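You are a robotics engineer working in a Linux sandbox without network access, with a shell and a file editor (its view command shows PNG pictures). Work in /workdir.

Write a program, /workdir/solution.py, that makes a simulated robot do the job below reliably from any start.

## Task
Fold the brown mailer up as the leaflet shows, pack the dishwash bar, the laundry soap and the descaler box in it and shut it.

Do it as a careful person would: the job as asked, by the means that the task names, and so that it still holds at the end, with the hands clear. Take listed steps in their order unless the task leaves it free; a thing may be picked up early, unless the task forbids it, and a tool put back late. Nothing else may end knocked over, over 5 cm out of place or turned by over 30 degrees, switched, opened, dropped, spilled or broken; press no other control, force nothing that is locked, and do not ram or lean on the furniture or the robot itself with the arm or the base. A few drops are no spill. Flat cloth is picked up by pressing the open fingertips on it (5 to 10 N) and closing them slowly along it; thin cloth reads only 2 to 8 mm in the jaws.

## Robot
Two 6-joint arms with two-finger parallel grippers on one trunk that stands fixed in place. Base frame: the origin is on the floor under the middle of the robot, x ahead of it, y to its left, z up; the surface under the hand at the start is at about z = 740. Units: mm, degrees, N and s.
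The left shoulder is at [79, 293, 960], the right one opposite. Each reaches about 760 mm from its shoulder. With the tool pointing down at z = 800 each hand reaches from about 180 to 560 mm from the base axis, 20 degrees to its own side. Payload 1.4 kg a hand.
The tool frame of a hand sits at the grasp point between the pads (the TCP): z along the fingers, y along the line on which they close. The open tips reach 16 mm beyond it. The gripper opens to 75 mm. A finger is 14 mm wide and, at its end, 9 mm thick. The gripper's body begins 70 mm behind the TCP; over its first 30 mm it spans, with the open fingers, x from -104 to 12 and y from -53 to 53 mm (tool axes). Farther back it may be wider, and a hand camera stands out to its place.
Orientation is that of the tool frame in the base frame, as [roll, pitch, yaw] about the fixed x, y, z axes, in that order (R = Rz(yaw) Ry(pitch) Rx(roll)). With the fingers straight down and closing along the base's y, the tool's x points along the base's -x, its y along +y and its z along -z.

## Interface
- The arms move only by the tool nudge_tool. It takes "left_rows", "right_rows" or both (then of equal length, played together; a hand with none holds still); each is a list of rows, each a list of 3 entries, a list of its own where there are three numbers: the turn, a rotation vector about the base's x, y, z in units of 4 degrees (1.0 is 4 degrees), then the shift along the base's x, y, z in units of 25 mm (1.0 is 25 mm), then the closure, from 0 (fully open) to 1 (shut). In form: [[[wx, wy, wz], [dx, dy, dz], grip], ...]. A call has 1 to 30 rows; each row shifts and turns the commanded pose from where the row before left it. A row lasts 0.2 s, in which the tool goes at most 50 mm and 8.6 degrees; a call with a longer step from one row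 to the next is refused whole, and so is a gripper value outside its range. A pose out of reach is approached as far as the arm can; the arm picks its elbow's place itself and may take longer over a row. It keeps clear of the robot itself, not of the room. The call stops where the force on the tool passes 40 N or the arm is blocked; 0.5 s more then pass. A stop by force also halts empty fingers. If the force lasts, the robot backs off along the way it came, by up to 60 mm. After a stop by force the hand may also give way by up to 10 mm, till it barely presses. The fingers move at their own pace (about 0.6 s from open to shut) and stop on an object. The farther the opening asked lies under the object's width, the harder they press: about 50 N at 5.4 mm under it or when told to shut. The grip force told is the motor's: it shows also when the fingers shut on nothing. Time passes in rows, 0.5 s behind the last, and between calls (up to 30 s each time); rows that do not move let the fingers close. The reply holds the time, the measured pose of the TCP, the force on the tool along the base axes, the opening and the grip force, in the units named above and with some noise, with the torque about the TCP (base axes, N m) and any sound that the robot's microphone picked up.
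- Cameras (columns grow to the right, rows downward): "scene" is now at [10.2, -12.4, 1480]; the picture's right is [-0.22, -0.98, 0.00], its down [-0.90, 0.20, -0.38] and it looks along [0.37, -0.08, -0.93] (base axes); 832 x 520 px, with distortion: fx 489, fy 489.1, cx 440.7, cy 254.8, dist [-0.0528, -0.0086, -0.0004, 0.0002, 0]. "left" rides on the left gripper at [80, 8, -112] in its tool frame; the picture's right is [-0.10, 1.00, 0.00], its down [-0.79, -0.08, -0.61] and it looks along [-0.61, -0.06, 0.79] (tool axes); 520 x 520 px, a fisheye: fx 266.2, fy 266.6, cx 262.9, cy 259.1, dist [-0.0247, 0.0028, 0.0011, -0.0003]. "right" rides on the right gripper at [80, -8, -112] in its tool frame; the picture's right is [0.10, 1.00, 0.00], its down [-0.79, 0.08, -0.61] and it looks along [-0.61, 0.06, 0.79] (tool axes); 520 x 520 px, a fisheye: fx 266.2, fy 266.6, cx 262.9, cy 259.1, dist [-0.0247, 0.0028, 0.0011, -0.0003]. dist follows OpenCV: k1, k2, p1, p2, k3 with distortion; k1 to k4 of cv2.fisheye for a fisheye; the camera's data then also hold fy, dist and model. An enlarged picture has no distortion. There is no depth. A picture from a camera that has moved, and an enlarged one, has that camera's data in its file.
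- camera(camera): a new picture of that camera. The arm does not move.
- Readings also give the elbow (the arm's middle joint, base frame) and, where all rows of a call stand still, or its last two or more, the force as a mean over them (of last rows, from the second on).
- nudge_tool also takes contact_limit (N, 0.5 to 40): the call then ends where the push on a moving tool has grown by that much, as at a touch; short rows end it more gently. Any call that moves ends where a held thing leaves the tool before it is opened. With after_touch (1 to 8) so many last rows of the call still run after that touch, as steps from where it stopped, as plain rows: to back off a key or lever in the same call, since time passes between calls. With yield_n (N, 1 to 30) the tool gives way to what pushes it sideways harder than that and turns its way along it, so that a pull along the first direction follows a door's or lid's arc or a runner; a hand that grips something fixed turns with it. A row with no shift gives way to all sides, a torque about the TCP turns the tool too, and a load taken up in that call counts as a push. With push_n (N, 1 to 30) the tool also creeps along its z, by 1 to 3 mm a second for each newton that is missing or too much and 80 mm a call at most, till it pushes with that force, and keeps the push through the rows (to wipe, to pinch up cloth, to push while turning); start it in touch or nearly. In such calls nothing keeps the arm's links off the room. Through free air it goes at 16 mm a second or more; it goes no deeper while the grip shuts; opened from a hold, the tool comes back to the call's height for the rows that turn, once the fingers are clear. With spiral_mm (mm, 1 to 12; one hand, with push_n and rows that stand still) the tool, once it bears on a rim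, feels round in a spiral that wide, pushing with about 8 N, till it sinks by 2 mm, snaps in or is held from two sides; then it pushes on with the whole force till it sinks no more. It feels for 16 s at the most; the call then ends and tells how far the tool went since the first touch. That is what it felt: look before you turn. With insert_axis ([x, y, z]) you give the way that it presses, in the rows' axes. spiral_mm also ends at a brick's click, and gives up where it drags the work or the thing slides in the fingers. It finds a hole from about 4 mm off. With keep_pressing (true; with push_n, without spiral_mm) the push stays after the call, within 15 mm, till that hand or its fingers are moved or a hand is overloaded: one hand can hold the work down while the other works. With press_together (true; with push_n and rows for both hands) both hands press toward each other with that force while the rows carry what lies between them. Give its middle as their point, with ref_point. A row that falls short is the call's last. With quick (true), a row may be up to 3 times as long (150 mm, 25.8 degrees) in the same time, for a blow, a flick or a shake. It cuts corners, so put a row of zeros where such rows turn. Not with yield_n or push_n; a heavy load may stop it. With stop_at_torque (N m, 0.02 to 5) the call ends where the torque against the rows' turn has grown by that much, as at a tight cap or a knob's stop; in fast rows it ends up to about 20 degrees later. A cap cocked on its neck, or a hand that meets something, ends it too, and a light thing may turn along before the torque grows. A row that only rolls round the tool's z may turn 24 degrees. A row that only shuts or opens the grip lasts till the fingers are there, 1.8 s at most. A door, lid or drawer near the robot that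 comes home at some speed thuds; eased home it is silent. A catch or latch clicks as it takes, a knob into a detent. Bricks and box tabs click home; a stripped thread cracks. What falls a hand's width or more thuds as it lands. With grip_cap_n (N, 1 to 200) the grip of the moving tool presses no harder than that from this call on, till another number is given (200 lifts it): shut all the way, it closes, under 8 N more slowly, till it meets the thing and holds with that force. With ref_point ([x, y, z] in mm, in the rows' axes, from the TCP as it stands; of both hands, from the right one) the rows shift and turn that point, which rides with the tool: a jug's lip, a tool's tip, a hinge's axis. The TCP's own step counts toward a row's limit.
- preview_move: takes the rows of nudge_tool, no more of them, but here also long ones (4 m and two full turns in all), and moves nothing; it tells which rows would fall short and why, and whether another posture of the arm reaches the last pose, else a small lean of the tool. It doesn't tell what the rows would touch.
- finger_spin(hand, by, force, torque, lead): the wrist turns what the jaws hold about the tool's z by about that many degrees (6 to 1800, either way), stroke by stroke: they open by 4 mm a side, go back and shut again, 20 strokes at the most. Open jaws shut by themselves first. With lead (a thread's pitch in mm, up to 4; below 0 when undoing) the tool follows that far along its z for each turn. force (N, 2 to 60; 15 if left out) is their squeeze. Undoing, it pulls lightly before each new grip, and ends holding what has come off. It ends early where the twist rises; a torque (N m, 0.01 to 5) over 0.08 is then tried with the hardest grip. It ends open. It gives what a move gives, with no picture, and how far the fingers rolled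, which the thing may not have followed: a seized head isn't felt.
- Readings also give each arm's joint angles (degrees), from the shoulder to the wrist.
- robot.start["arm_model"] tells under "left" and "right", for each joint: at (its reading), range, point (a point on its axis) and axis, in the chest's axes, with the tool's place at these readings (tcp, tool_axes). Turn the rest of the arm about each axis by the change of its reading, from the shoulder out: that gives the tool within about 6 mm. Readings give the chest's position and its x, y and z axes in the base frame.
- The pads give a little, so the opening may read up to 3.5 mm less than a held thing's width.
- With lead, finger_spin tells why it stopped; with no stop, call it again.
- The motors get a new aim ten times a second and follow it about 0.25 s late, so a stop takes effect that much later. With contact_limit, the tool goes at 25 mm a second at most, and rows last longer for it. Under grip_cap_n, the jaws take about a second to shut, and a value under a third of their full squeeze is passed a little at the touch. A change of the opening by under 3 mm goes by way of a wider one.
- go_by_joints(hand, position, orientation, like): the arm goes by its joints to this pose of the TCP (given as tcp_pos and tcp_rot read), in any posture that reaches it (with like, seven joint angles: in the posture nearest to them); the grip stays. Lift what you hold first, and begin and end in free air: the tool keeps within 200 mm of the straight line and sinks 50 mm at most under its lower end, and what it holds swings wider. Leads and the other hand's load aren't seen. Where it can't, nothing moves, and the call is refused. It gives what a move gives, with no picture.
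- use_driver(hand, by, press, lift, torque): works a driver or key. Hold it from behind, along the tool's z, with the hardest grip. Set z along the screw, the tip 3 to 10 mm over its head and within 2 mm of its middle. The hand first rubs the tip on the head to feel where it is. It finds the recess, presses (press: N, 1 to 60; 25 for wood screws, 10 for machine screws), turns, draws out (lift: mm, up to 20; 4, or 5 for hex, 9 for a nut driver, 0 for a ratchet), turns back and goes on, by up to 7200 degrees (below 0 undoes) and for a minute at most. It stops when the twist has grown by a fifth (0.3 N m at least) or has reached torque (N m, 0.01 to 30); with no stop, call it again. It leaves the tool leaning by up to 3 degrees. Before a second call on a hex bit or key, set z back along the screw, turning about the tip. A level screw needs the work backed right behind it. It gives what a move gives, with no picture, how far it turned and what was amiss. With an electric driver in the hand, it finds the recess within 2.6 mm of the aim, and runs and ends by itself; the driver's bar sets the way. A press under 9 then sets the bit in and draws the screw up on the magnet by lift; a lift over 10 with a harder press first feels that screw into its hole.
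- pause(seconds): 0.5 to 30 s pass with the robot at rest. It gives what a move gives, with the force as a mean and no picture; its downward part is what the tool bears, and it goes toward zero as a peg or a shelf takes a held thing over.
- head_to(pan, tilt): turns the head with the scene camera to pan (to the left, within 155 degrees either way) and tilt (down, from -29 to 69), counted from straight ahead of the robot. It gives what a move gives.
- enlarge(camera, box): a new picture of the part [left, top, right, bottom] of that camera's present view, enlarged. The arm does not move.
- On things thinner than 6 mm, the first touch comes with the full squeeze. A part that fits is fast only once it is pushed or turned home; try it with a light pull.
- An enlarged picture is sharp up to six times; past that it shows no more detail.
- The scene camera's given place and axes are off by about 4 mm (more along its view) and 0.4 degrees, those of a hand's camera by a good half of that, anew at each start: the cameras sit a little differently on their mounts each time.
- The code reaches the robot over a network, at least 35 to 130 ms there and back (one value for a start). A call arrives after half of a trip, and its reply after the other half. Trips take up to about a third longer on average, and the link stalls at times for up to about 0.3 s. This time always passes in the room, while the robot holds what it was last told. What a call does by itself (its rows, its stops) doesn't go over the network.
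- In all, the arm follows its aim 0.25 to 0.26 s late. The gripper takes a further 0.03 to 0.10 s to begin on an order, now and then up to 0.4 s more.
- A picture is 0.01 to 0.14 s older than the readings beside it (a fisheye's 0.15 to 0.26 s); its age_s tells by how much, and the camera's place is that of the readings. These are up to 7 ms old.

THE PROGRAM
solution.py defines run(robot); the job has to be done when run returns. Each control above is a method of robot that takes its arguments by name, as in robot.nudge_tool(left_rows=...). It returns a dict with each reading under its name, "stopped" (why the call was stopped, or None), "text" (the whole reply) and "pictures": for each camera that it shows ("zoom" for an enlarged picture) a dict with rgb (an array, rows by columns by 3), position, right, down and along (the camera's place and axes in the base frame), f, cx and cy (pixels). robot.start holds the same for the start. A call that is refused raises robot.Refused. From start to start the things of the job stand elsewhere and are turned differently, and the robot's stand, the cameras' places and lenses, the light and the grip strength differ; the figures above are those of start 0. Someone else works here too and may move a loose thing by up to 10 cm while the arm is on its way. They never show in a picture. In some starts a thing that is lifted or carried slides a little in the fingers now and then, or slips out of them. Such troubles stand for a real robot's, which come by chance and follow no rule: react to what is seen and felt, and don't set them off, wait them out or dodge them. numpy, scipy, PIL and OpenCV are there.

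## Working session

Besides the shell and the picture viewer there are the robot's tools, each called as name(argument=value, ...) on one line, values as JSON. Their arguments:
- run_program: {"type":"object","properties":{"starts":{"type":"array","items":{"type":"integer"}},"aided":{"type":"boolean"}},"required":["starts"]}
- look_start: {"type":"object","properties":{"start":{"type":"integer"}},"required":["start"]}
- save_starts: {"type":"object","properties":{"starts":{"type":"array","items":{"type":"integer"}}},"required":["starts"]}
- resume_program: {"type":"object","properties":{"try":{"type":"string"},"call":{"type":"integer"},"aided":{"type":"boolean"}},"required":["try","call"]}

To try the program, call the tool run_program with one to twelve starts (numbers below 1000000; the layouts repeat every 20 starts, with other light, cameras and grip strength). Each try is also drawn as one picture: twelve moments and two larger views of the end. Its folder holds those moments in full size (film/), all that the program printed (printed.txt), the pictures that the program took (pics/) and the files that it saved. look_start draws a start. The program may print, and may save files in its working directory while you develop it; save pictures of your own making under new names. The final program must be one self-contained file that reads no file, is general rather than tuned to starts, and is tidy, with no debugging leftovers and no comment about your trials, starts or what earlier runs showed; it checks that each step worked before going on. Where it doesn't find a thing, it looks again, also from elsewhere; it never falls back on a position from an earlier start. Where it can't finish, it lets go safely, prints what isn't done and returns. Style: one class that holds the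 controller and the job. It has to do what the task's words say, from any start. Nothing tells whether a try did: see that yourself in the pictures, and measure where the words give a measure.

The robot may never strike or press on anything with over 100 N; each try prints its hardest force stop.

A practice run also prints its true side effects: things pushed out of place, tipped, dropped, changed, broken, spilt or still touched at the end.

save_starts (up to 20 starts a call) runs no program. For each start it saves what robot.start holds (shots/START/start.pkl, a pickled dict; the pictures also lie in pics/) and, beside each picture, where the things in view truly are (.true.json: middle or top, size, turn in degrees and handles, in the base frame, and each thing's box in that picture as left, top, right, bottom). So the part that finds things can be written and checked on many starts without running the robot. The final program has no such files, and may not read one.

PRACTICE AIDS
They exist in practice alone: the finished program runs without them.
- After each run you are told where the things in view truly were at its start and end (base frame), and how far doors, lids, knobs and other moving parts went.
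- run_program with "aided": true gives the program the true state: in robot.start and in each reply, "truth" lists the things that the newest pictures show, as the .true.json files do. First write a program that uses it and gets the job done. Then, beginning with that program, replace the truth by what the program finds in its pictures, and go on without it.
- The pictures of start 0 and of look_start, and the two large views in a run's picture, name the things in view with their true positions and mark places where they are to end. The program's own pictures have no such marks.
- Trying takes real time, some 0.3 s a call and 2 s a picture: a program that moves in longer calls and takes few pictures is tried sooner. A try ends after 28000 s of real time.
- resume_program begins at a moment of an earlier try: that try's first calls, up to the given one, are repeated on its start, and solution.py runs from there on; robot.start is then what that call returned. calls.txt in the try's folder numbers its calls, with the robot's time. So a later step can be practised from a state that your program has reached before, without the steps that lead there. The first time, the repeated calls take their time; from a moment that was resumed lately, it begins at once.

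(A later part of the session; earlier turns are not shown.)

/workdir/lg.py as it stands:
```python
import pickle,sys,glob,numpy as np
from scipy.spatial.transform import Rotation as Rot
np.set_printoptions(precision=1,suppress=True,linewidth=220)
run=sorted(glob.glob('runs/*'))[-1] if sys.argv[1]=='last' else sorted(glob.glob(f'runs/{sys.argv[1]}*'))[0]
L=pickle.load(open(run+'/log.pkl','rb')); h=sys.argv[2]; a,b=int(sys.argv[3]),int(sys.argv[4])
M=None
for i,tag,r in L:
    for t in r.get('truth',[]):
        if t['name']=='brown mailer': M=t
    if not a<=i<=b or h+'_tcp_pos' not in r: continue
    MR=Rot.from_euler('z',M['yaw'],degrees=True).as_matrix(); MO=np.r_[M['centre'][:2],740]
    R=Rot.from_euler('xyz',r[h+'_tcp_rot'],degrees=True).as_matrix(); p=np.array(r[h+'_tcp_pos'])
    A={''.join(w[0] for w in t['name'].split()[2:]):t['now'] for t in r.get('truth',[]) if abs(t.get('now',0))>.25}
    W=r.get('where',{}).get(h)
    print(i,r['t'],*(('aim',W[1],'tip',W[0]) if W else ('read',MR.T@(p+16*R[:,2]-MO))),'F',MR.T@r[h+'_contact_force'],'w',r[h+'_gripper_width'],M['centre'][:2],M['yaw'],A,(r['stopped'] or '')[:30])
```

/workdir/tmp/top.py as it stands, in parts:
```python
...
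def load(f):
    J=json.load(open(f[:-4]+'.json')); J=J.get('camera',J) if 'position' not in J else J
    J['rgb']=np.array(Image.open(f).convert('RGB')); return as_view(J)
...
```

run_program(starts=[14,19,13,17], aided=true)

```text
start 14: the program ran to its end; ended at 145 s after 96 calls; force stops 0; side effects: none; picture: runs/047_start14/film.png
truly, at the start (base frame, mm): brown mailer middle [324.0, -141.0, 741.0], turned -85.0 degrees; dishwash bar middle [511.0, 231.0, 752.0], turned 101.0 degrees; brown mailer inside top [328.0, -141.0, 743.0], turned -85.0 degrees; laundry soap middle [428.0, 210.0, 752.0], turned 104.0 degrees; descaler box middle [346.0, 190.0, 752.0], turned 107.0 degrees; brown mailer left outer wall middle [312.0, -2.0, 741.0], turned to 0.0 degrees (shut 90.0, open 0.0); brown mailer back wall middle [422.0, -132.0, 741.0], turned to -0.0 degrees (shut 90.0, open 0.0); brown mailer front wall middle [227.0, -150.0, 741.0], turned to 0.0 degrees (shut 90.0, open 0.0); brown mailer left wall top middle [309.0, 33.0, 741.0], turned to 0.0 degrees (shut 90.0, open 0.0); brown mailer left back ear middle [409.0, 2.0, 741.0], turned to 0.0 degrees (shut 90.0, open 0.0); brown mailer left front ear middle [216.0, -15.0, 741.0], turned to -0.0 degrees (shut 90.0, open 0.0); bath cleaner card middle [246.0, 574.0, 778.0], turned -90.0 degrees; shelf divider middle [310.0, 397.0, 775.0], turned 0.0 degrees; brown mailer left inner wall middle [306.0, 67.0, 741.0], turned to 0.0 degrees (shut 90.0, open 0.0); shelf divider middle [360.0, 397.0, 775.0], turned 0.0 degrees; brown mailer right outer wall middle [336.0, -280.0, 741.0], turned to 0.0 degrees (shut 90.0, open 0.0)
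truly, at the end (base frame, mm): brown mailer middle [304.0, -158.0, 742.0], turned -91.0 degrees; dishwash bar middle [511.0, 231.0, 752.0], turned 101.0 degrees; brown mailer inside top [308.0, -158.0, 743.0], turned -91.0 degrees; laundry soap middle [428.0, 210.0, 752.0], turned 104.0 degrees; descaler box middle [346.0, 190.0, 752.0], turned 107.0 degrees; brown mailer right lid wing middle [482.0, -260.0, 811.0], turned to 84.7 degrees (shut 90.0, open 0.0); brown mailer left front ear middle [209.0, -22.0, 742.0], turned to 1.1 degrees (shut 90.0, open 0.0); brown mailer left outer wall middle [306.0, -18.0, 742.0], turned to 0.4 degrees (shut 90.0, open 0.0); brown mailer right back ear middle [397.0, -294.0, 753.0], turned to 0.1 degrees (shut 90.0, open 0.0); brown mailer left wall top middle [307.0, 17.0, 742.0], turned to 1.2 degrees (shut 90.0, open 0.0); brown mailer lid middle [490.0, -161.0, 788.0], turned to -3.3 degrees (shut 90.0, open 0.0); brown mailer left inner wall middle [307.0, 51.0, 744.0], turned to 1.2 degrees (shut 90.0, open 0.0); brown mailer back wall middle [400.0, -159.0, 754.0], turned to 23.0 degrees (shut 90.0, open 0.0); brown mailer front wall middle [206.0, -157.0, 742.0], turned to -0.3 degrees (shut 90.0, open 0.0); brown mailer left back ear middle [400.0, -25.0, 754.0], turned to 1.1 degrees (shut 90.0, open 0.0); brown mailer tuck flap middle [577.0, -162.0, 819.0], turned to 0.1 degrees (shut 90.0, open 0.0)
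truly, parts that move: brown mailer left outer wall turns from 90 (shut) to 0 (open) degrees: 0 at the start, 0 to 3.6 on the way, 0.4 at the end; brown mailer back wall turns from 90 (shut) to 0 (open) degrees: -0 at the start, -0.1 to 84.9 on the way, 23 at the end; brown mailer front wall turns from 90 (shut) to 0 (open) degrees: 0 at the start, -0.3 to 0.1 on the way, -0.3 at the end; brown mailer left wall top turns from 90 (shut) to 0 (open) degrees: 0 at the start, 0 to 1.9 on the way, 1.2 at the end; brown mailer left back ear turns from 90 (shut) to 0 (open) degrees: 0 at the start, 0 to 1.1 on the way, 1.1 at the end; brown mailer left front ear turns from 90 (shut) to 0 (open) degrees: -0 at the start, -1 to 1.1 on the way, 1.1 at the end; brown mailer left inner wall turns from 90 (shut) to 0 (open) degrees: 0 at the start, 0 to 1.2 on the way, 1.2 at the end; brown mailer right outer wall turns from 90 (shut) to 0 (open) degrees: 0 at the start, 0 to 0.3 on the way, 0.1 at the end
4 0.94 chg [ 3.6 -2.8  0.7  0.  -0.2 -0.2] M [ 312.2 -131.5  -62.2] rw=0
49 right wing r:[ 40.6 204.7   8.2] lag[-1.  1.  3.] F[-0. -5.  6.] w29.7 [[316.0, -129.0, 742.0] -62.0  rlw=172]
MARK rw 50 t 73.8 [[316.0, -129.0, 742.0] -62.0  rlw=91]
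  look 59 left 127 0.97 chg [ 1.1  0.5 -3.5  0.3  0.2 -0.1] M [ 313.2 -130.9  -62.4] rw=88 lw=1
67 left wing l:[-38.9 208.1  10.8] lag[3. 2. 6.] F[2. 2. 6.] w29.8 [[316.0, -127.0, 742.0] -63.0  rlw=89 llw=172]
MARK lw 68 t 103.3 [[316.0, -127.0, 742.0] -63.0  rlw=89 llw=91]
  look 76 right 174 0.89 chg [ 2.4 -3.4 -1.6  0.1 -0.1 -0.1] M [ 315.  -133.5  -62.5] rw=89 lw=89
79 z20 17 r:[ 96.9 165.1  38.3] lag[ 0. 10. -4.] F[ 1.  4. -6.] w1.9 [[318.0, -131.0, 741.0] -63.0  bw=16 rlw=90 l=-6 llw=88?]
80 z40 35 r:[ 97.4 153.8  59.4] lag[ 2. 22. -1.] F[ 1.  6. -9.] w1.9 [[317.0, -131.0, 742.0] -63.0  bw=34 rlw=90 l=-18 llw=88?]
81 z60 55 r:[ 97.5 137.6  73.8] lag[ 3. 35.  2.] F[ 1.  7. -7.] w1.9 [[317.0, -131.0, 741.0] -63.0  bw=53 rlw=90 l=-37 llw=88?]
82 z80 73 r:[ 97.3 119.9  82.7] lag[ 4. 46.  6.] F[ 1.  9. -1.] w1.9 [[316.0, -131.0, 741.0] -63.0  bw=70 rlw=90 l=-53 llw=88?]
83 z100 83 r:[ 97.3 108.3  86. ] lag[ 4. 58. 11.] F[-0. 10.  5.] w1.9 [[316.0, -131.0, 741.0] -63.0  bw=79 rlw=90 l=-59 llw=88?]
84 z120 91 r:[96.9 96.3 87.7] lag[ 4. 64. 21.] F[-1.  8. 14.] w1.9 [[316.0, -131.0, 741.0] -63.0  bw=85 rlw=90 l=-58 llw=88?]
86 z135 139 r:[115.8  50.2  69.2] lag[26. 43. 16.] F[6. 6. 6.] w1.9 [[245.0, -197.0, 742.0] -63.0  bw=41 rlw=96 l=-16 llw=88]
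87 z150 149 r:[123.8  41.2  62.7] lag[37. 60. 27.] F[ 8. 10.  6.] w1.9 [[243.0, -211.0, 742.0] -62.0  bw=32 rlw=99 l=2 llw=88]
88 z162 158 r:[129.5  34.2  55.7] lag[45. 72. 38.] F[11. 11.  8.] w1.9 [[239.0, -223.0, 742.0] -62.0  bw=24 rlw=101 l=15 llw=88]
89 z175 176 r:[134.   20.1  39.4] lag[54. 77. 44.] F[14. 12.  7.] w1.9 [[227.0, -240.0, 743.0] -60.0 1 bw=8 rlw=104 l=35 llw=88]
90 rest r:[97.4 98.  84.4] lag[ 1.  1. -0.] F[ 1. -2. -1.] w1.9 [[264.0, -163.0, 768.0] -64.0 9 low=4 bw=23 lwt=2 rlw=82 l=-5 llw=88]
91 carry r:[177.1  69.1  84. ] lag[-2.  2. -1.] F[-0. -1. -0.] w1.9 [[302.0, -160.0, 768.0] -92.0 9 low=4 bw=23 lwt=2 lfe=-1 rlw=81 l=-5 llw=88]
  look 94 right FAILED
  look 95 scene FAILED
  look 96 right FAILED
GAVE UP the mailer is not seen as it should be
96 end l:[-111.9  -98.5  150.9] lag[-1.  5.  1.] F[-1.  1.  0.] w0.2 r:[ 97.4  58.6 168.2] lag[-1. -0. -2.] F[ 0. -3. -2.] w30.2 [[304.0, -158.0, 742.0] -91.0  bw=23 lwt=1 lbe=1 lfe=1 liw=1 rlw=85 l=-3 llw=88?]

start 19: the program ran to its end; ended at 166 s after 115 calls; force stops 0; side effects: parcel is still touched; picture: runs/047_start19/film.png
truly, at the start (base frame, mm): brown mailer middle [432.0, -200.0, 741.0], turned -97.0 degrees; dishwash bar middle [481.0, 129.0, 752.0], turned -93.0 degrees; brown mailer inside top [436.0, -201.0, 743.0], turned -97.0 degrees; laundry soap middle [566.0, 129.0, 752.0], turned -90.0 degrees; descaler box middle [651.0, 130.0, 752.0], turned -86.0 degrees; brown mailer front wall middle [335.0, -188.0, 741.0], turned to 0.0 degrees (shut 90.0, open 0.0); bath cleaner card middle [346.0, 474.0, 778.0], turned -90.0 degrees; brown mailer right front ear middle [320.0, -322.0, 741.0], turned to -0.0 degrees (shut 90.0, open 0.0); brown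 mailer left front ear middle [353.0, -54.0, 741.0], turned to -0.0 degrees (shut 90.0, open 0.0); brown mailer right outer wall middle [415.0, -339.0, 741.0], turned to 0.0 degrees (shut 90.0, open 0.0); floor wash card middle [346.0, 586.0, 778.0], turned -90.0 degrees; brown mailer left outer wall middle [450.0, -61.0, 741.0], turned to 0.0 degrees (shut 90.0, open 0.0); brown mailer right wall top middle [411.0, -374.0, 741.0], turned to 0.0 degrees (shut 90.0, open 0.0); brown mailer back wall middle [530.0, -212.0, 741.0], turned to -0.0 degrees (shut 90.0, open 0.0); shelf divider middle [410.0, 297.0, 775.0], turned 0.0 degrees; brown mailer left wall top middle [454.0, -27.0, 741.0], turned to 0.0 degrees (shut 90.0, open 0.0)
truly, at the end (base frame, mm): brown mailer middle [314.0, -212.0, 741.0], turned -91.0 degrees; dishwash bar middle [481.0, 129.0, 752.0], turned -93.0 degrees; brown mailer inside top [318.0, -212.0, 743.0], turned -91.0 degrees; laundry soap middle [566.0, 129.0, 752.0], turned -90.0 degrees; descaler box middle [651.0, 130.0, 752.0], turned -86.0 degrees; brown mailer back wall middle [392.0, -213.0, 771.0], turned to 67.6 degrees (shut 90.0, open 0.0); brown mailer left outer wall middle [316.0, -72.0, 742.0], turned to 0.5 degrees (shut 90.0, open 0.0); brown mailer left back ear middle [399.0, -78.0, 767.0], turned to -10.3 degrees (shut 90.0, open 0.0); brown mailer front wall middle [216.0, -210.0, 742.0], turned to 0.2 degrees (shut 90.0, open 0.0); brown mailer left wall top middle [316.0, -37.0, 742.0], turned to 0.4 degrees (shut 90.0, open 0.0); brown mailer right front ear middle [215.0, -345.0, 742.0], turned to 0.1 degrees (shut 90.0, open 0.0); brown mailer lid middle [468.0, -214.0, 789.0], turned to -77.2 degrees (shut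 90.0, open 0.0); brown mailer left lid wing middle [475.0, -116.0, 812.0], turned to 88.2 degrees (shut 90.0, open 0.0); brown mailer left front ear middle [219.0, -76.0, 742.0], turned to 0.0 degrees (shut 90.0, open 0.0); brown mailer left inner wall middle [317.0, -3.0, 743.0], turned to 0.3 degrees (shut 90.0, open 0.0); brown mailer right outer wall middle [312.0, -352.0, 742.0], turned to 0.1 degrees (shut 90.0, open 0.0)
truly, parts that move: brown mailer front wall turns from 90 (shut) to 0 (open) degrees: 0 at the start, 0 to 0.2 on the way, 0.2 at the end; brown mailer right front ear turns from 90 (shut) to 0 (open) degrees: -0 at the start, -0 to 0.1 on the way, 0.1 at the end; brown mailer left front ear turns from 90 (shut) to 0 (open) degrees: -0 at the start, -0 to -0 on the way, 0 at the end; brown mailer right outer wall turns from 90 (shut) to 0 (open) degrees: 0 at the start, 0 to 0.1 on the way, 0.1 at the end; brown mailer left outer wall turns from 90 (shut) to 0 (open) degrees: 0 at the start, 0 to 1.7 on the way, 0.5 at the end; brown mailer right wall top turns from 90 (shut) to 0 (open) degrees: 0 at the start, -0.1 to 0 on the way, -0.1 at the end; brown mailer back wall turns from 90 (shut) to 0 (open) degrees: -0 at the start, -0.1 to 149.6 on the way, 67.6 at the end; brown mailer left wall top turns from 90 (shut) to 0 (open) degrees: 0 at the start, 0 to 0.4 on the way, 0.4 at the end
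ft wing l:[-44.4 206.6  11.7] lag[2. 6. 7.] F[-5. -2.  9.] w30.4 [[355.0, -200.0, 742.0] -67.0  rlw=89 llw=172]
MARK lw 82 t 117.5 [[355.0, -200.0, 742.0] -67.0  rlw=89 llw=90]
  look 90 right 183 0.95 chg [ 2.8 -1.9 -2.1 -0.1  0.3 -1.1] M [ 367.2 -194.   -65.3] rw=88 lw=89
93 z20 20 r:[ 98.5 161.5  42.1] lag[ 0.  5. -2.] F[ 3.  7. -8.] w2.0 [[356.0, -202.0, 741.0] -67.0  bw=20 l=-10 rlw=90 llw=89?]
94 z40 40 r:[ 98.9 147.5  62.5] lag[ 2. 14.  1.] F[ 2.  6. -8.] w2.0 [[356.0, -202.0, 741.0] -67.0  bw=39 l=-24 rlw=90 llw=89?]
95 z60 61 r:[ 98.8 129.4  75.3] lag[ 4. 25.  4.] F[ 3.  8. -6.] w2.0 [[356.0, -202.0, 741.0] -67.0  bw=58 l=-43 rlw=90 llw=89?]
96 z80 82 r:[ 98.6 109.5  82. ] lag[ 6. 35.  7.] F[ 2.  8. -4.] w2.0 [[356.0, -202.0, 741.0] -67.0  bw=77 l=-61 rlw=90 llw=89?]
97 z100 99 r:[98.5 90.7 83.1] lag[ 7. 41. 10.] F[-0.  9. -1.] w2.0 [[356.0, -202.0, 741.0] -67.0  bw=93 l=-77 rlw=90 llw=89?]
98 z120 122 r:[97.8 66.1 78.5] lag[ 8. 36. 15.] F[2. 5. 5.] w2.0 [[356.0, -202.0, 741.0] -67.0  bw=115 l=-95 rlw=90 llw=89?]
100 z135 150 r:[93.5 33.1 64.2] lag[ 8. 28. 15.] F[ 1.  3. 13.] w2.0 [[344.0, -202.0, 741.0] -68.0  bw=138 l=-115 rbe=-2 rlw=89 lbe=-2 llw=88]
101 z150 159 r:[91.7 21.9 57.4] lag[11. 42. 27.] F[-1. -3. 27.] w2.0 [[344.0, -202.0, 741.0] -68.0  bw=143 l=-112 rbe=-10 rlw=88 lbe=-10 llw=88]
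102 z162 165 r:[91.6 23.1 50.7] lag[15. 60. 39.] F[-2. -1. 31.] w2.0 [[344.0, -202.0, 741.0] -68.0  bw=146 l=-120 rbe=-20 rlw=87 lbe=-20 llw=88]
103 z175 172 r:[91.7 25.5 44.4] lag[21. 78. 55.] F[-3.  2. 32.] w2.0 [[344.0, -202.0, 741.0] -68.0  bw=150 l=-129 rbe=-28 rlw=87 lbe=-28 llw=88]
104 rest r:[97.8 93.7 87.8] lag[-0. -2.  2.] F[-1. -2.  0.] w2.0 [[328.0, -223.0, 752.0] -66.0 7 low=2 bw=68 l=-82 rbe=-13 rlw=85 lbe=-13 llw=88]
105 carry r:[131.4  36.4  86.5] lag[-0. -1.  1.] F[ 1.  2. -2.] w2.0 [[312.0, -212.0, 756.0] -91.0 5 low=2 bw=68 l=-80 rbe=-13 rlw=86 lbe=-13 llw=88]
  look 108 right 192 0.78 chg [-32.9  -5.7  -1.4   0.1   0.1   1. ] M [ 324.  -205.8  -89. ] rw=87 lw=88 b=66 l=-76
MARK z 108 t 154.2 [[314.0, -211.0, 742.0] -91.0  bw=68 l=-77 rbe=-11 rlw=87 lbe=-10 llw=88]
   STOP 115 stopped in row 12 (right hand): the arm was blocked (arm near the robot's body); the commanded pose is now the measured one
GAVE UP the right hand was stopped on its way
115 end l:[-50.3  30.7   1.9] lag[0. 0. 0.] F[-2. -2.  4.] w0.0 r:[ 54.8 -82.4  92.8] lag[0. 0. 0.] F[-1. -1.  0.] w74.7 [[314.0, -212.0, 741.0] -91.0  bw=68 l=-77 rbe=-11? rlw=87? lbe=-10 llw=88]

start 13: the program ran to its end; ended at 49 s after 36 calls; force stops 1, the hardest at 40 N; side effects: none; picture: runs/047_start13/film.png
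truly, at the start (base frame, mm): brown mailer middle [332.0, -106.0, 741.0], turned -83.0 degrees; dishwash bar middle [513.0, 208.0, 752.0], turned 72.0 degrees; brown mailer inside top [336.0, -106.0, 743.0], turned -83.0 degrees; laundry soap middle [431.0, 230.0, 752.0], turned 75.0 degrees; descaler box middle [349.0, 252.0, 752.0], turned 78.0 degrees; picking tray middle [431.0, 230.0, 745.0], turned 75.0 degrees; brown mailer left front ear middle [220.0, 16.0, 741.0], turned to -0.0 degrees (shut 90.0, open 0.0); brown mailer front wall middle [235.0, -118.0, 741.0], turned to 0.0 degrees (shut 90.0, open 0.0); brown mailer left outer wall middle [315.0, 33.0, 741.0], turned to 0.0 degrees (shut 90.0, open 0.0); shelf divider middle [360.0, 397.0, 775.0], turned 0.0 degrees; shelf divider middle [410.0, 397.0, 775.0], turned 0.0 degrees; shelf divider middle [310.0, 397.0, 775.0], turned 0.0 degrees; brown mailer left wall top middle [311.0, 67.0, 741.0], turned to 0.0 degrees (shut 90.0, open 0.0); shelf divider middle [460.0, 397.0, 775.0], turned 0.0 degrees; divider holder middle [410.0, 397.0, 750.0], turned -90.0 degrees; brown mailer left inner wall middle [307.0, 101.0, 741.0], turned to 0.0 degrees (shut 90.0, open 0.0)
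truly, at the end (base frame, mm): brown mailer middle [336.0, -134.0, 741.0], turned -80.0 degrees; dishwash bar middle [513.0, 208.0, 752.0], turned 72.0 degrees; brown mailer inside top [340.0, -133.0, 743.0], turned -80.0 degrees; laundry soap middle [431.0, 230.0, 752.0], turned 75.0 degrees; descaler box middle [349.0, 252.0, 752.0], turned 78.0 degrees; brown mailer left lid wing middle [510.0, 18.0, 742.0], turned to -0.0 degrees (shut 90.0, open 0.0); brown mailer left back ear middle [409.0, 15.0, 742.0], turned to 0.0 degrees (shut 90.0, open 0.0); brown mailer right back ear middle [454.0, -251.0, 741.0], turned to -0.0 degrees (shut 90.0, open 0.0); brown mailer lid middle [528.0, -101.0, 742.0], turned to 0.0 degrees (shut 90.0, open 0.0); brown mailer back wall middle [433.0, -117.0, 741.0], turned to -0.0 degrees (shut 90.0, open 0.0); brown mailer right lid wing middle [550.0, -220.0, 742.0], turned to 0.0 degrees (shut 90.0, open 0.0); brown mailer right outer wall middle [359.0, -272.0, 742.0], turned to 0.0 degrees (shut 90.0, open 0.0); brown mailer right wall top middle [365.0, -306.0, 742.0], turned to -0.0 degrees (shut 90.0, open 0.0); brown mailer left outer wall middle [313.0, 4.0, 742.0], turned to 0.0 degrees (shut 90.0, open 0.0); brown mailer left wall top middle [307.0, 39.0, 742.0], turned to -0.0 degrees (shut 90.0, open 0.0); brown mailer right inner wall middle [371.0, -340.0, 742.0], turned to -0.0 degrees (shut 90.0, open 0.0)
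truly, parts that move: brown mailer left front ear turns from 90 (shut) to 0 (open) degrees: -0 at the start, -0 to -0 on the way, -0 at the end; brown mailer front wall turns from 90 (shut) to 0 (open) degrees: 0 at the start, 0 to 0 on the way, 0 at the end; brown mailer left outer wall turns from 90 (shut) to 0 (open) degrees: 0 at the start, 0 to 0 on the way, 0 at the end; brown mailer left wall top turns from 90 (shut) to 0 (open) degrees: 0 at the start, 0 to 0 on the way, -0 at the end; brown mailer left inner wall turns from 90 (shut) to 0 (open) degrees: 0 at the start, 0 to 0 on the way, -0 at the end; brown mailer right inner wall turns from 90 (shut) to 0 (open) degrees: 0 at the start, 0 to 0 on the way, -0 at the end; brown mailer right wall top turns from 90 (shut) to 0 (open) degrees: 0 at the start, 0 to 0 on the way, -0 at the end; brown mailer right front ear turns from 90 (shut) to 0 (open) degrees: -0 at the start, -0 to -0 on the way, -0 at the end
  look 3 scene 348 0.99 chg [-6.5 -2.3 -1.2  0.1 -0.3  0.4] M [ 329.3 -108.   -82.8] 
  tips right True [ 3.2 -3.1 -2. ]
  look 7 right 199 0.99 chg [ 3.5  5.5  0.4  2.2 -1.1  0.1] M [ 327.7 -109.4  -82.9] 
  look 9 right 170 0.97 chg [ 0.3 -2.7 -0.9 -0.7 -0.1  0.7] M [ 326.9 -108.6  -82.9] 
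  look 11 right 190 0.98 chg [-0.2  1.3  1.4  0.8 -0.  -0.8] M [ 326.5 -105.6  -83. ] 
  tips left True [ 1.   1.4 -0.2]
  look 16 left 188 1.00 chg [  8.5 -26.3  23.1  -4.5  -5.9  -2.4] M [ 324.6 -103.1  -83. ] 
  look 18 left 187 0.99 chg [ -5.1   8.6 -11.3   1.2   0.9  -0.5] M [ 323.2 -103.3  -82.7] 
  look 20 left 214 1.00 chg [-3.  -0.2 -5.2  0.1  0.6  0.7] M [ 323.2 -104.3  -82.7] 
MARK cal 20 t 27.3 [[332.0, -106.0, 741.0] -83.0  ]
  look 25 right 162 0.98 chg [-10.8   8.4   3.3   0.    0.3   8.4] M [ 326.4 -120.2  -81.6] 
  look 30 right 168 0.99 chg [-6.4  4.5  0.3 -0.2  0.1  9.5] M [ 327.3 -126.7  -80.6] 
  look 35 right 164 0.99 chg [-5.1  2.2  0.4 -0.2  0.1  9.9] M [ 327.7 -128.9  -80.2] 
MARK slid 35 t 47.6 [[336.0, -134.0, 741.0] -80.0  ]
   STOP 36 stopped in row 1 (left hand): the force on the tool passed its limit at 40 N (the readings are from after the stop); the commanded pose is now the measured one
GAVE UP the right hand was stopped on its way
36 end l:[-105.6  170.    38.5] lag[0. 0. 0.] F[-19. -21.  -6.] w0.1 r:[135.6 100.3  92.1] lag[0. 0. 0.] F[0. 0. 0.] w0.2 [[336.0, -134.0, 741.0] -80.0  ]

start 17: the program ran to its end; ended at 57 s after 42 calls; force stops 1, the hardest at 40 N; side effects: parcel is still touched; picture: runs/047_start17/film.png
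truly, at the start (base frame, mm): brown mailer middle [333.0, -169.0, 741.0], turned -89.0 degrees; dishwash bar middle [358.0, 175.0, 752.0], turned -110.0 degrees; brown mailer inside top [337.0, -169.0, 743.0], turned -89.0 degrees; laundry soap middle [439.0, 151.0, 752.0], turned -107.0 degrees; descaler box middle [520.0, 127.0, 752.0], turned -103.0 degrees; brown mailer back wall middle [431.0, -168.0, 741.0], turned to -0.0 degrees (shut 90.0, open 0.0); brown mailer front wall middle [235.0, -170.0, 741.0], turned to 0.0 degrees (shut 90.0, open 0.0); brown mailer right outer wall middle [334.0, -309.0, 741.0], turned to 0.0 degrees (shut 90.0, open 0.0); brown mailer right back ear middle [431.0, -303.0, 741.0], turned to 0.0 degrees (shut 90.0, open 0.0); brown mailer right wall top middle [335.0, -344.0, 741.0], turned to 0.0 degrees (shut 90.0, open 0.0); brown mailer left outer wall middle [331.0, -29.0, 741.0], turned to 0.0 degrees (shut 90.0, open 0.0); brown mailer right front ear middle [238.0, -305.0, 741.0], turned to 0.0 degrees (shut 90.0, open 0.0); brown mailer left inner wall middle [330.0, 40.0, 741.0], turned to 0.0 degrees (shut 90.0, open 0.0); brown mailer left back ear middle [428.0, -33.0, 741.0], turned to 0.0 degrees (shut 90.0, open 0.0); brown mailer lid middle [527.0, -167.0, 741.0], turned to -0.0 degrees (shut 90.0, open 0.0); brown mailer left wall top middle [331.0, 6.0, 741.0], turned to 0.0 degrees (shut 90.0, open 0.0)
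truly, at the end (base frame, mm): brown mailer middle [360.0, -185.0, 741.0], turned -88.0 degrees; dishwash bar middle [358.0, 175.0, 752.0], turned -110.0 degrees; brown mailer inside top [364.0, -185.0, 743.0], turned -88.0 degrees; laundry soap middle [439.0, 151.0, 752.0], turned -107.0 degrees; brown mailer front wall middle [262.0, -189.0, 742.0], turned to 0.8 degrees (shut 90.0, open 0.0); brown mailer back wall middle [458.0, -182.0, 742.0], turned to 0.0 degrees (shut 90.0, open 0.0); brown mailer left outer wall middle [355.0, -45.0, 742.0], turned to 0.1 degrees (shut 90.0, open 0.0); brown mailer left back ear middle [452.0, -47.0, 742.0], turned to 0.2 degrees (shut 90.0, open 0.0); brown mailer right front ear middle [268.0, -323.0, 742.0], turned to 0.0 degrees (shut 90.0, open 0.0); brown mailer left wall top middle [354.0, -10.0, 742.0], turned to -0.0 degrees (shut 90.0, open 0.0); brown mailer left front ear middle [259.0, -54.0, 742.0], turned to 0.0 degrees (shut 90.0, open 0.0); brown mailer right outer wall middle [365.0, -325.0, 742.0], turned to 0.2 degrees (shut 90.0, open 0.0); brown mailer left inner wall middle [353.0, 24.0, 742.0], turned to -0.0 degrees (shut 90.0, open 0.0); brown mailer lid middle [554.0, -179.0, 742.0], turned to -0.0 degrees (shut 90.0, open 0.0); brown mailer left lid wing middle [552.0, -58.0, 742.0], turned to 0.0 degrees (shut 90.0, open 0.0); brown mailer right wall top middle [366.0, -360.0, 742.0], turned to -0.0 degrees (shut 90.0, open 0.0)
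truly, parts that move: brown mailer back wall turns from 90 (shut) to 0 (open) degrees: -0 at the start, -0 to -0 on the way, 0 at the end; brown mailer front wall turns from 90 (shut) to 0 (open) degrees: 0 at the start, 0 to 0.8 on the way, 0.8 at the end; brown mailer right outer wall turns from 90 (shut) to 0 (open) degrees: 0 at the start, 0 to 0.2 on the way, 0.2 at the end; brown mailer right back ear turns from 90 (shut) to 0 (open) degrees: 0 at the start, 0 to 0 on the way, -0 at the end; brown mailer right wall top turns from 90 (shut) to 0 (open) degrees: 0 at the start, 0 to 0 on the way, -0 at the end; brown mailer left outer wall turns from 90 (shut) to 0 (open) degrees: 0 at the start, 0 to 0.1 on the way, 0.1 at the end; brown mailer right front ear turns from 90 (shut) to 0 (open) degrees: 0 at the start, 0 to 0 on the way, 0 at the end; brown mailer left inner wall turns from 90 (shut) to 0 (open) degrees: 0 at the start, 0 to 0 on the way, -0 at the end
  look 3 scene 302 0.95 chg [-7.5  5.2  4.1 -0.  -0.3 -0.5] M [ 331.2 -174.4  -89.2] 
  tips right True [-1.1 -1.3 -0.9]
  look 7 right 199 0.99 chg [ 3.6  7.4  0.9 -1.6 -3.3  2.8] M [ 327.1 -174.8  -89.3] 
  look 9 right 172 0.96 chg [-1.1 -2.3  0.5 -0.4 -0.2  0.1] M [ 326.3 -173.6  -89.3] 
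  look 11 right 205 0.98 chg [-0.7  1.1  0.2  0.2  0.1 -0.4] M [ 326.4 -172.2  -89.4] 
  tips left True [ 1.5  2.9 -1.9]
  look 16 left 204 0.99 chg [ 6.7 -3.1  5.9 -0.  -1.4  0.2] M [ 327.4 -174.3  -89.4] 
  look 18 left 183 0.99 chg [ 2.3  0.1  1.   0.5 -0.3  0. ] M [ 327.9 -175.   -89.5] 
  look 20 left 210 0.99 chg [-2.1 -1.2 -0.3 -0.1  0.5  0.3] M [ 327.6 -176.3  -89.4] 
MARK cal 20 t 27.3 [[333.0, -169.0, 741.0] -89.0  ]
  look 25 right 162 0.98 chg [-17.    7.1   0.3  -0.    0.1  -0.1] M [ 338.7 -187.7  -90.1] 
  look 30 right 164 0.99 chg [-9.3  2.5 -0.6 -0.  -0.   0. ] M [ 345.7 -192.6  -90. ] 
MARK slid 30 t 39.2 [[354.0, -185.0, 742.0] -90.0  ]
  look 39 right 123 0.89 chg [2.8 8.4 0.7 0.  0.1 0.1] M [ 346.9 -185.6  -90.2] f=1
   STOP 42 stopped in row 13 (left hand): the force on the tool passed its limit at 40 N (the readings are from after the stop); the commanded pose is now the measured one
GAVE UP the right hand was stopped on its way
42 end l:[-38.4  29.2   6.3] lag[0. 0. 0.] F[1. 4. 5.] w0.0 r:[ 25.7 -91.    6.4] lag[0. 0. 0.] F[-0. -0.  1.] w74.5 [[360.0, -185.0, 741.0] -88.0  ]
```

```bash
cd /workdir; python3 lg.py 047_start17 left 31 42 | cut -c1-170; python3 lg.py 047_start17 right 39 42| cut -c1-170; echo; python3 lg.py 047_start13 left 20 36| cut -c1-170;  python3 lg.py 047_start13 right 21 24| cut -c1-170; python3 - <<'E'
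import pickle
L=pickle.load(open('runs/047_start17/log.pkl','rb'))
for i,t,r in L[-3:]: print(i,r['left_joint angles'],r['left_tcp_rot'],r['left_moment'],r['left_elbow'],r['right_elbow'])
print(L[-1][2]['text'])
L=pickle.load(open('runs/047_start13/log.pkl','rb'))
for i,t,r in L[-4:]: print(i,t,r.get('left_joint angles'),r.get('left_tcp_rot'),r.get('left_tcp_pos'))
print(L[-3][2]['text'])
E
```

```text
31 40.4 aim [-132.6  107.1   93. ] tip [-131.7  104.4   94.4] F [-0.2  0.3 -0.5] w 0.0 [354.0, -185.0] -90.0 {} 
32 41.6 aim [-132.6  107.1   93. ] tip [-131.5  104.4   94.6] F [-0.1  0.7  0.5] w 0.0 [354.0, -185.0] -90.0 {} 
33 42.4 aim [-131.5  104.4  110. ] tip [-129.8  105.1  109.8] F [3.5 3.3 0. ] w 0.0 [354.0, -185.0] -90.0 {} 
34 46.0 aim [-50.  30.  17.] tip [-49.8  31.1  21. ] F [-0.5 -0.3  1.4] w 0.0 [354.0, -185.0] -90.0 {} 
35 47.0 aim [-50.  30.  -0.] tip [-49.6  31.3   5.6] F [-0.8 -1.3  6.4] w 0.0 [354.0, -185.0] -90.0 {} 
36 48.3 aim [-74.   17.  -13.9] tip [-51.8  29.1   2.5] F [ 2.   1.3 16.1] w 0.0 [354.0, -185.0] -90.0 {} 
37 49.1 aim [-74.1  16.9 -17. ] tip [-52.6  29.7   1.8] F [-0.  -0.6 19.8] w 0.0 [354.0, -185.0] -90.0 {} 
38 52.3 aim [-74.8  15.  -17.2] tip [-52.5  29.    1.7] F [ 0.3  0.1 19.4] w 0.0 [354.0, -185.0] -90.0 {} 
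40 53.3 aim [-68.3  13.1 -17. ] tip [-46.   27.2   1.9] F [ 0.7 -0.4 18.7] w 0.0 [354.0, -185.0] -90.0 {} 
41 54.0 aim [-68.3  13.1 -17. ] tip [-46.   27.2   1.9] F [ 0.2 -0.8 18.9] w 0.0 [354.0, -185.0] -90.0 {} 
42 57.2 aim [-38.4  29.2   6.3] tip [-38.4  29.2   6.3] F [1.5 3.5 4.9] w 0.0 [360.0, -185.0] -88.0 {'fw': 0.8} stopped in row 13 (left hand):
40 53.3 aim [ 25.  -98.4  10.6] tip [ 22.6 -97.9  13.4] F [ 0.2 -0.5  0. ] w 74.5 [354.0, -185.0] -90.0 {} 
41 54.0 aim [ 25.  -98.4  -0.4] tip [ 23.  -99.3   1.9] F [-1.  -0.8  0.8] w 74.5 [354.0, -185.0] -90.0 {} 
42 57.2 aim [ 25.7 -91.    6.4] tip [ 25.7 -91.    6.4] F [-0.3  0.   1.1] w 74.5 [360.0, -185.0] -88.0 {'fw': 0.8} stopped in row 13 (left hand):

21 30.1 aim [-135.   98.   15.] tip [-134.7   98.    16. ] F [ 0.1 -0.3  0.7] w 0.1 [332.0, -106.0] -83.0 {} 
22 31.0 aim [-135.   98.   -1.] tip [-134.9   97.5   -0.5] F [-1.7 -0.8  0.9] w 0.1 [332.0, -106.0] -83.0 {} 
23 33.6 aim [-106.6  144.6   -3. ] tip [-107.7  142.3   -1.9] F [-3.  -4.   0.6] w 0.1 [337.0, -121.0] -82.0 {} 
24 34.9 aim [-106.6  144.6   93. ] tip [-85.1 169.4  94. ] F [-1.5 -3.1 -0.5] w 0.1 [337.0, -123.0] -82.0 {} 
26 36.5 aim [-135.   98.   15.] tip [-137.6   94.7    9.7] F [ 3.1  4.1 -1.8] w 0.1 [337.0, -123.0] -82.0 {} 
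27 37.4 aim [-135.   98.   -1.] tip [-135.2   97.4   -2.4] F [ 2.7  3.2 -0.6] w 0.1 [337.0, -123.0] -82.0 {} 
28 39.8 aim [-120.3  145.7   -4.9] tip [-120.5  141.    -3.4] F [-3.5 -3.6  0.8] w 0.1 [336.0, -130.0] -81.0 {} 
29 41.1 aim [-120.3  145.7   93. ] tip [-95.  174.   94.1] F [-3.  -3.8 -1.9] w 0.1 [336.0, -131.0] -81.0 {} 
31 42.8 aim [-135.   98.   15.] tip [-136.4   94.6   12.3] F [ 2.7  3.  -1.1] w 0.1 [336.0, -131.0] -81.0 {} 
32 43.9 aim [-135.   98.   -1.] tip [-133.4   97.6   -0.9] F [ 1.4  2.6 -0.1] w 0.1 [336.0, -131.0] -81.0 {} 
33 46.4 aim [-124.1  148.1   -3.4] tip [-123.8  146.7   -3. ] F [-2.3 -2.8  0.9] w 0.1 [336.0, -133.0] -81.0 {} 
34 47.6 aim [-124.1  148.1   93. ] tip [-94.4 181.   88.4] F [-8.9 -8.7 -3.6] w 0.1 [336.0, -134.0] -80.0 {} 
36 48.9 aim [-105.6  170.    38.5] tip [-105.6  170.    38.5] F [-19.2 -20.5  -5.5] w 0.1 [336.0, -134.0] -80.0 {} stopped in row 1 (left hand): 
21 30.1 aim [135.  98.  15.] tip [132.8  96.6  17.2] F [-0.   0.7  0.5] w 0.2 [332.0, -106.0] -83.0 {} 
22 31.0 aim [135.  98.  -1.] tip [133.1  97.    2.7] F [ 0.4 -1.6  7. ] w 0.2 [332.0, -106.0] -83.0 {} 
23 33.6 aim [161.1 110.1   0.2] tip [152.3 103.4   3.4] F [-1.9 -1.9  3. ] w 0.2 [337.0, -121.0] -82.0 {} 
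24 34.9 aim [161.1 110.1  93. ] tip [157.5 109.5  92.3] F [-0.5 -0.4 -1.4] w 0.2 [337.0, -123.0] -82.0 {} 
40 [52.6, 64.9, 0.0, 54.6, 42.8, 78.1, -35.4] [179.0, 21.2, 90.0] [-0.02, 0.02, -0.01] [217.4, 91.3, 1074.1] [98.9, -288.4, 1224.4]
41 [52.6, 64.9, 0.0, 54.6, 42.8, 78.1, -35.4] [179.0, 21.2, 90.0] [0.05, 0.02, -0.01] [217.4, 91.3, 1074.1] [114.2, -284.3, 1223.6]
42 [52.7, 64.3, 0.0, 55.2, 41.0, 77.6, -35.4] [178.2, 23.0, 89.4] [-0.02, 0.0, 0.0] [216.5, 93.9, 1072.8] [116.0, -284.4, 1221.9]
t: 57.2
left_tcp_pos: [383.3, -142.6, 766.4]
left_tcp_rot: [178.2, 23.0, 89.4]
left_contact_force: [3.6, -1.4, 4.9]
left_moment: [-0.02, 0.0, 0.0]
left_gripper_width: 0.0
left_finger_force: 0.1
left_joint angles: [52.7, 64.3, 0.0, 55.2, 41.0, 77.6, -35.4]
left_elbow: [216.5, 93.9, 1072.8]
right_tcp_pos: [260.8, -206.2, 763.1]
right_tcp_rot: [173.0, 1.9, 93.3]
right_contact_force: [0.0, 0.3, 1.1]
right_moment: [0.05, 0.02, 0.02]
right_gripper_width: 74.5
right_finger_force: 0.1
right_joint angles: [16.5, 7.9, 0.0, 155.9, 9.8, 93.4, 102.9]
right_elbow: [116.0, -284.4, 1221.9]
left joints allow a turn about the tool's z of: [80.0, -160.0]
right joints allow a turn about the tool's z of: [10.0, -60.0]
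chest position: [-0.1, 0.1, 959.9]
chest axes: [[1.0, 0.0, 0.0], [0.0, 1.0, 0.0], [0.0, 0.0, 1.0]]
head pan, tilt: [-7.9, 60.0]
stops so far: 1, the hardest at 40 N
stopped in row 13 (left hand): the force on the tool passed its limit at 40 N (the readings are from after the stop); the commanded pose is now the measured one
33 nudge_tool [34.2, 69.5, 0.0, 44.5, 59.3, 89.9, 31.4] [-176.4, 5.7, 177.4] [465.7, -3.7, 764.3]
34 nudge_tool [34.1, 71.4, 0.0, 19.2, 73.2, 90.1, 31.3] [-171.5, 13.8, 178.2] [499.8, -25.4, 860.0]
35 camera None None None
36 nudge_tool [34.2, 75.7, 0.0, 22.2, 71.4, 90.2, 31.3] [-174.6, 9.2, 177.6] [489.3, -18.9, 808.0]
t: 47.6
left_tcp_pos: [499.8, -25.4, 860.0]
left_tcp_rot: [-171.5, 13.8, 178.2]
left_contact_force: [-10.1, 7.3, -3.6]
left_moment: [-0.47, -0.65, 0.02]
left_gripper_width: 0.1
left_finger_force: 40.2
left_joint angles: [34.1, 71.4, 0.0, 19.2, 73.2, 90.1, 31.3]
left_elbow: [284.7, 147.6, 1044.0]
right_tcp_pos: [458.3, -250.8, 848.2]
right_tcp_rot: [177.6, 1.4, 179.6]
right_contact_force: [-2.8, 0.0, -0.6]
right_moment: [0.05, -0.09, 0.0]
right_gripper_width: 0.2
right_finger_force: 35.6
right_joint angles: [5.5, 41.6, 0.0, 77.8, 58.9, 87.8, 5.9]
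right_elbow: [252.1, -282.8, 1159.8]
left joints allow a turn about the tool's z of: [0.0, 0.0]
right joints allow a turn about the tool's z of: [110.0, -130.0]
chest position: [0.1, 0.2, 959.9]
chest axes: [[1.0, 0.0, 0.0], [0.0, 1.0, 0.0], [0.0, 0.0, 1.0]]
head pan, tilt: [-7.9, 60.1]
```

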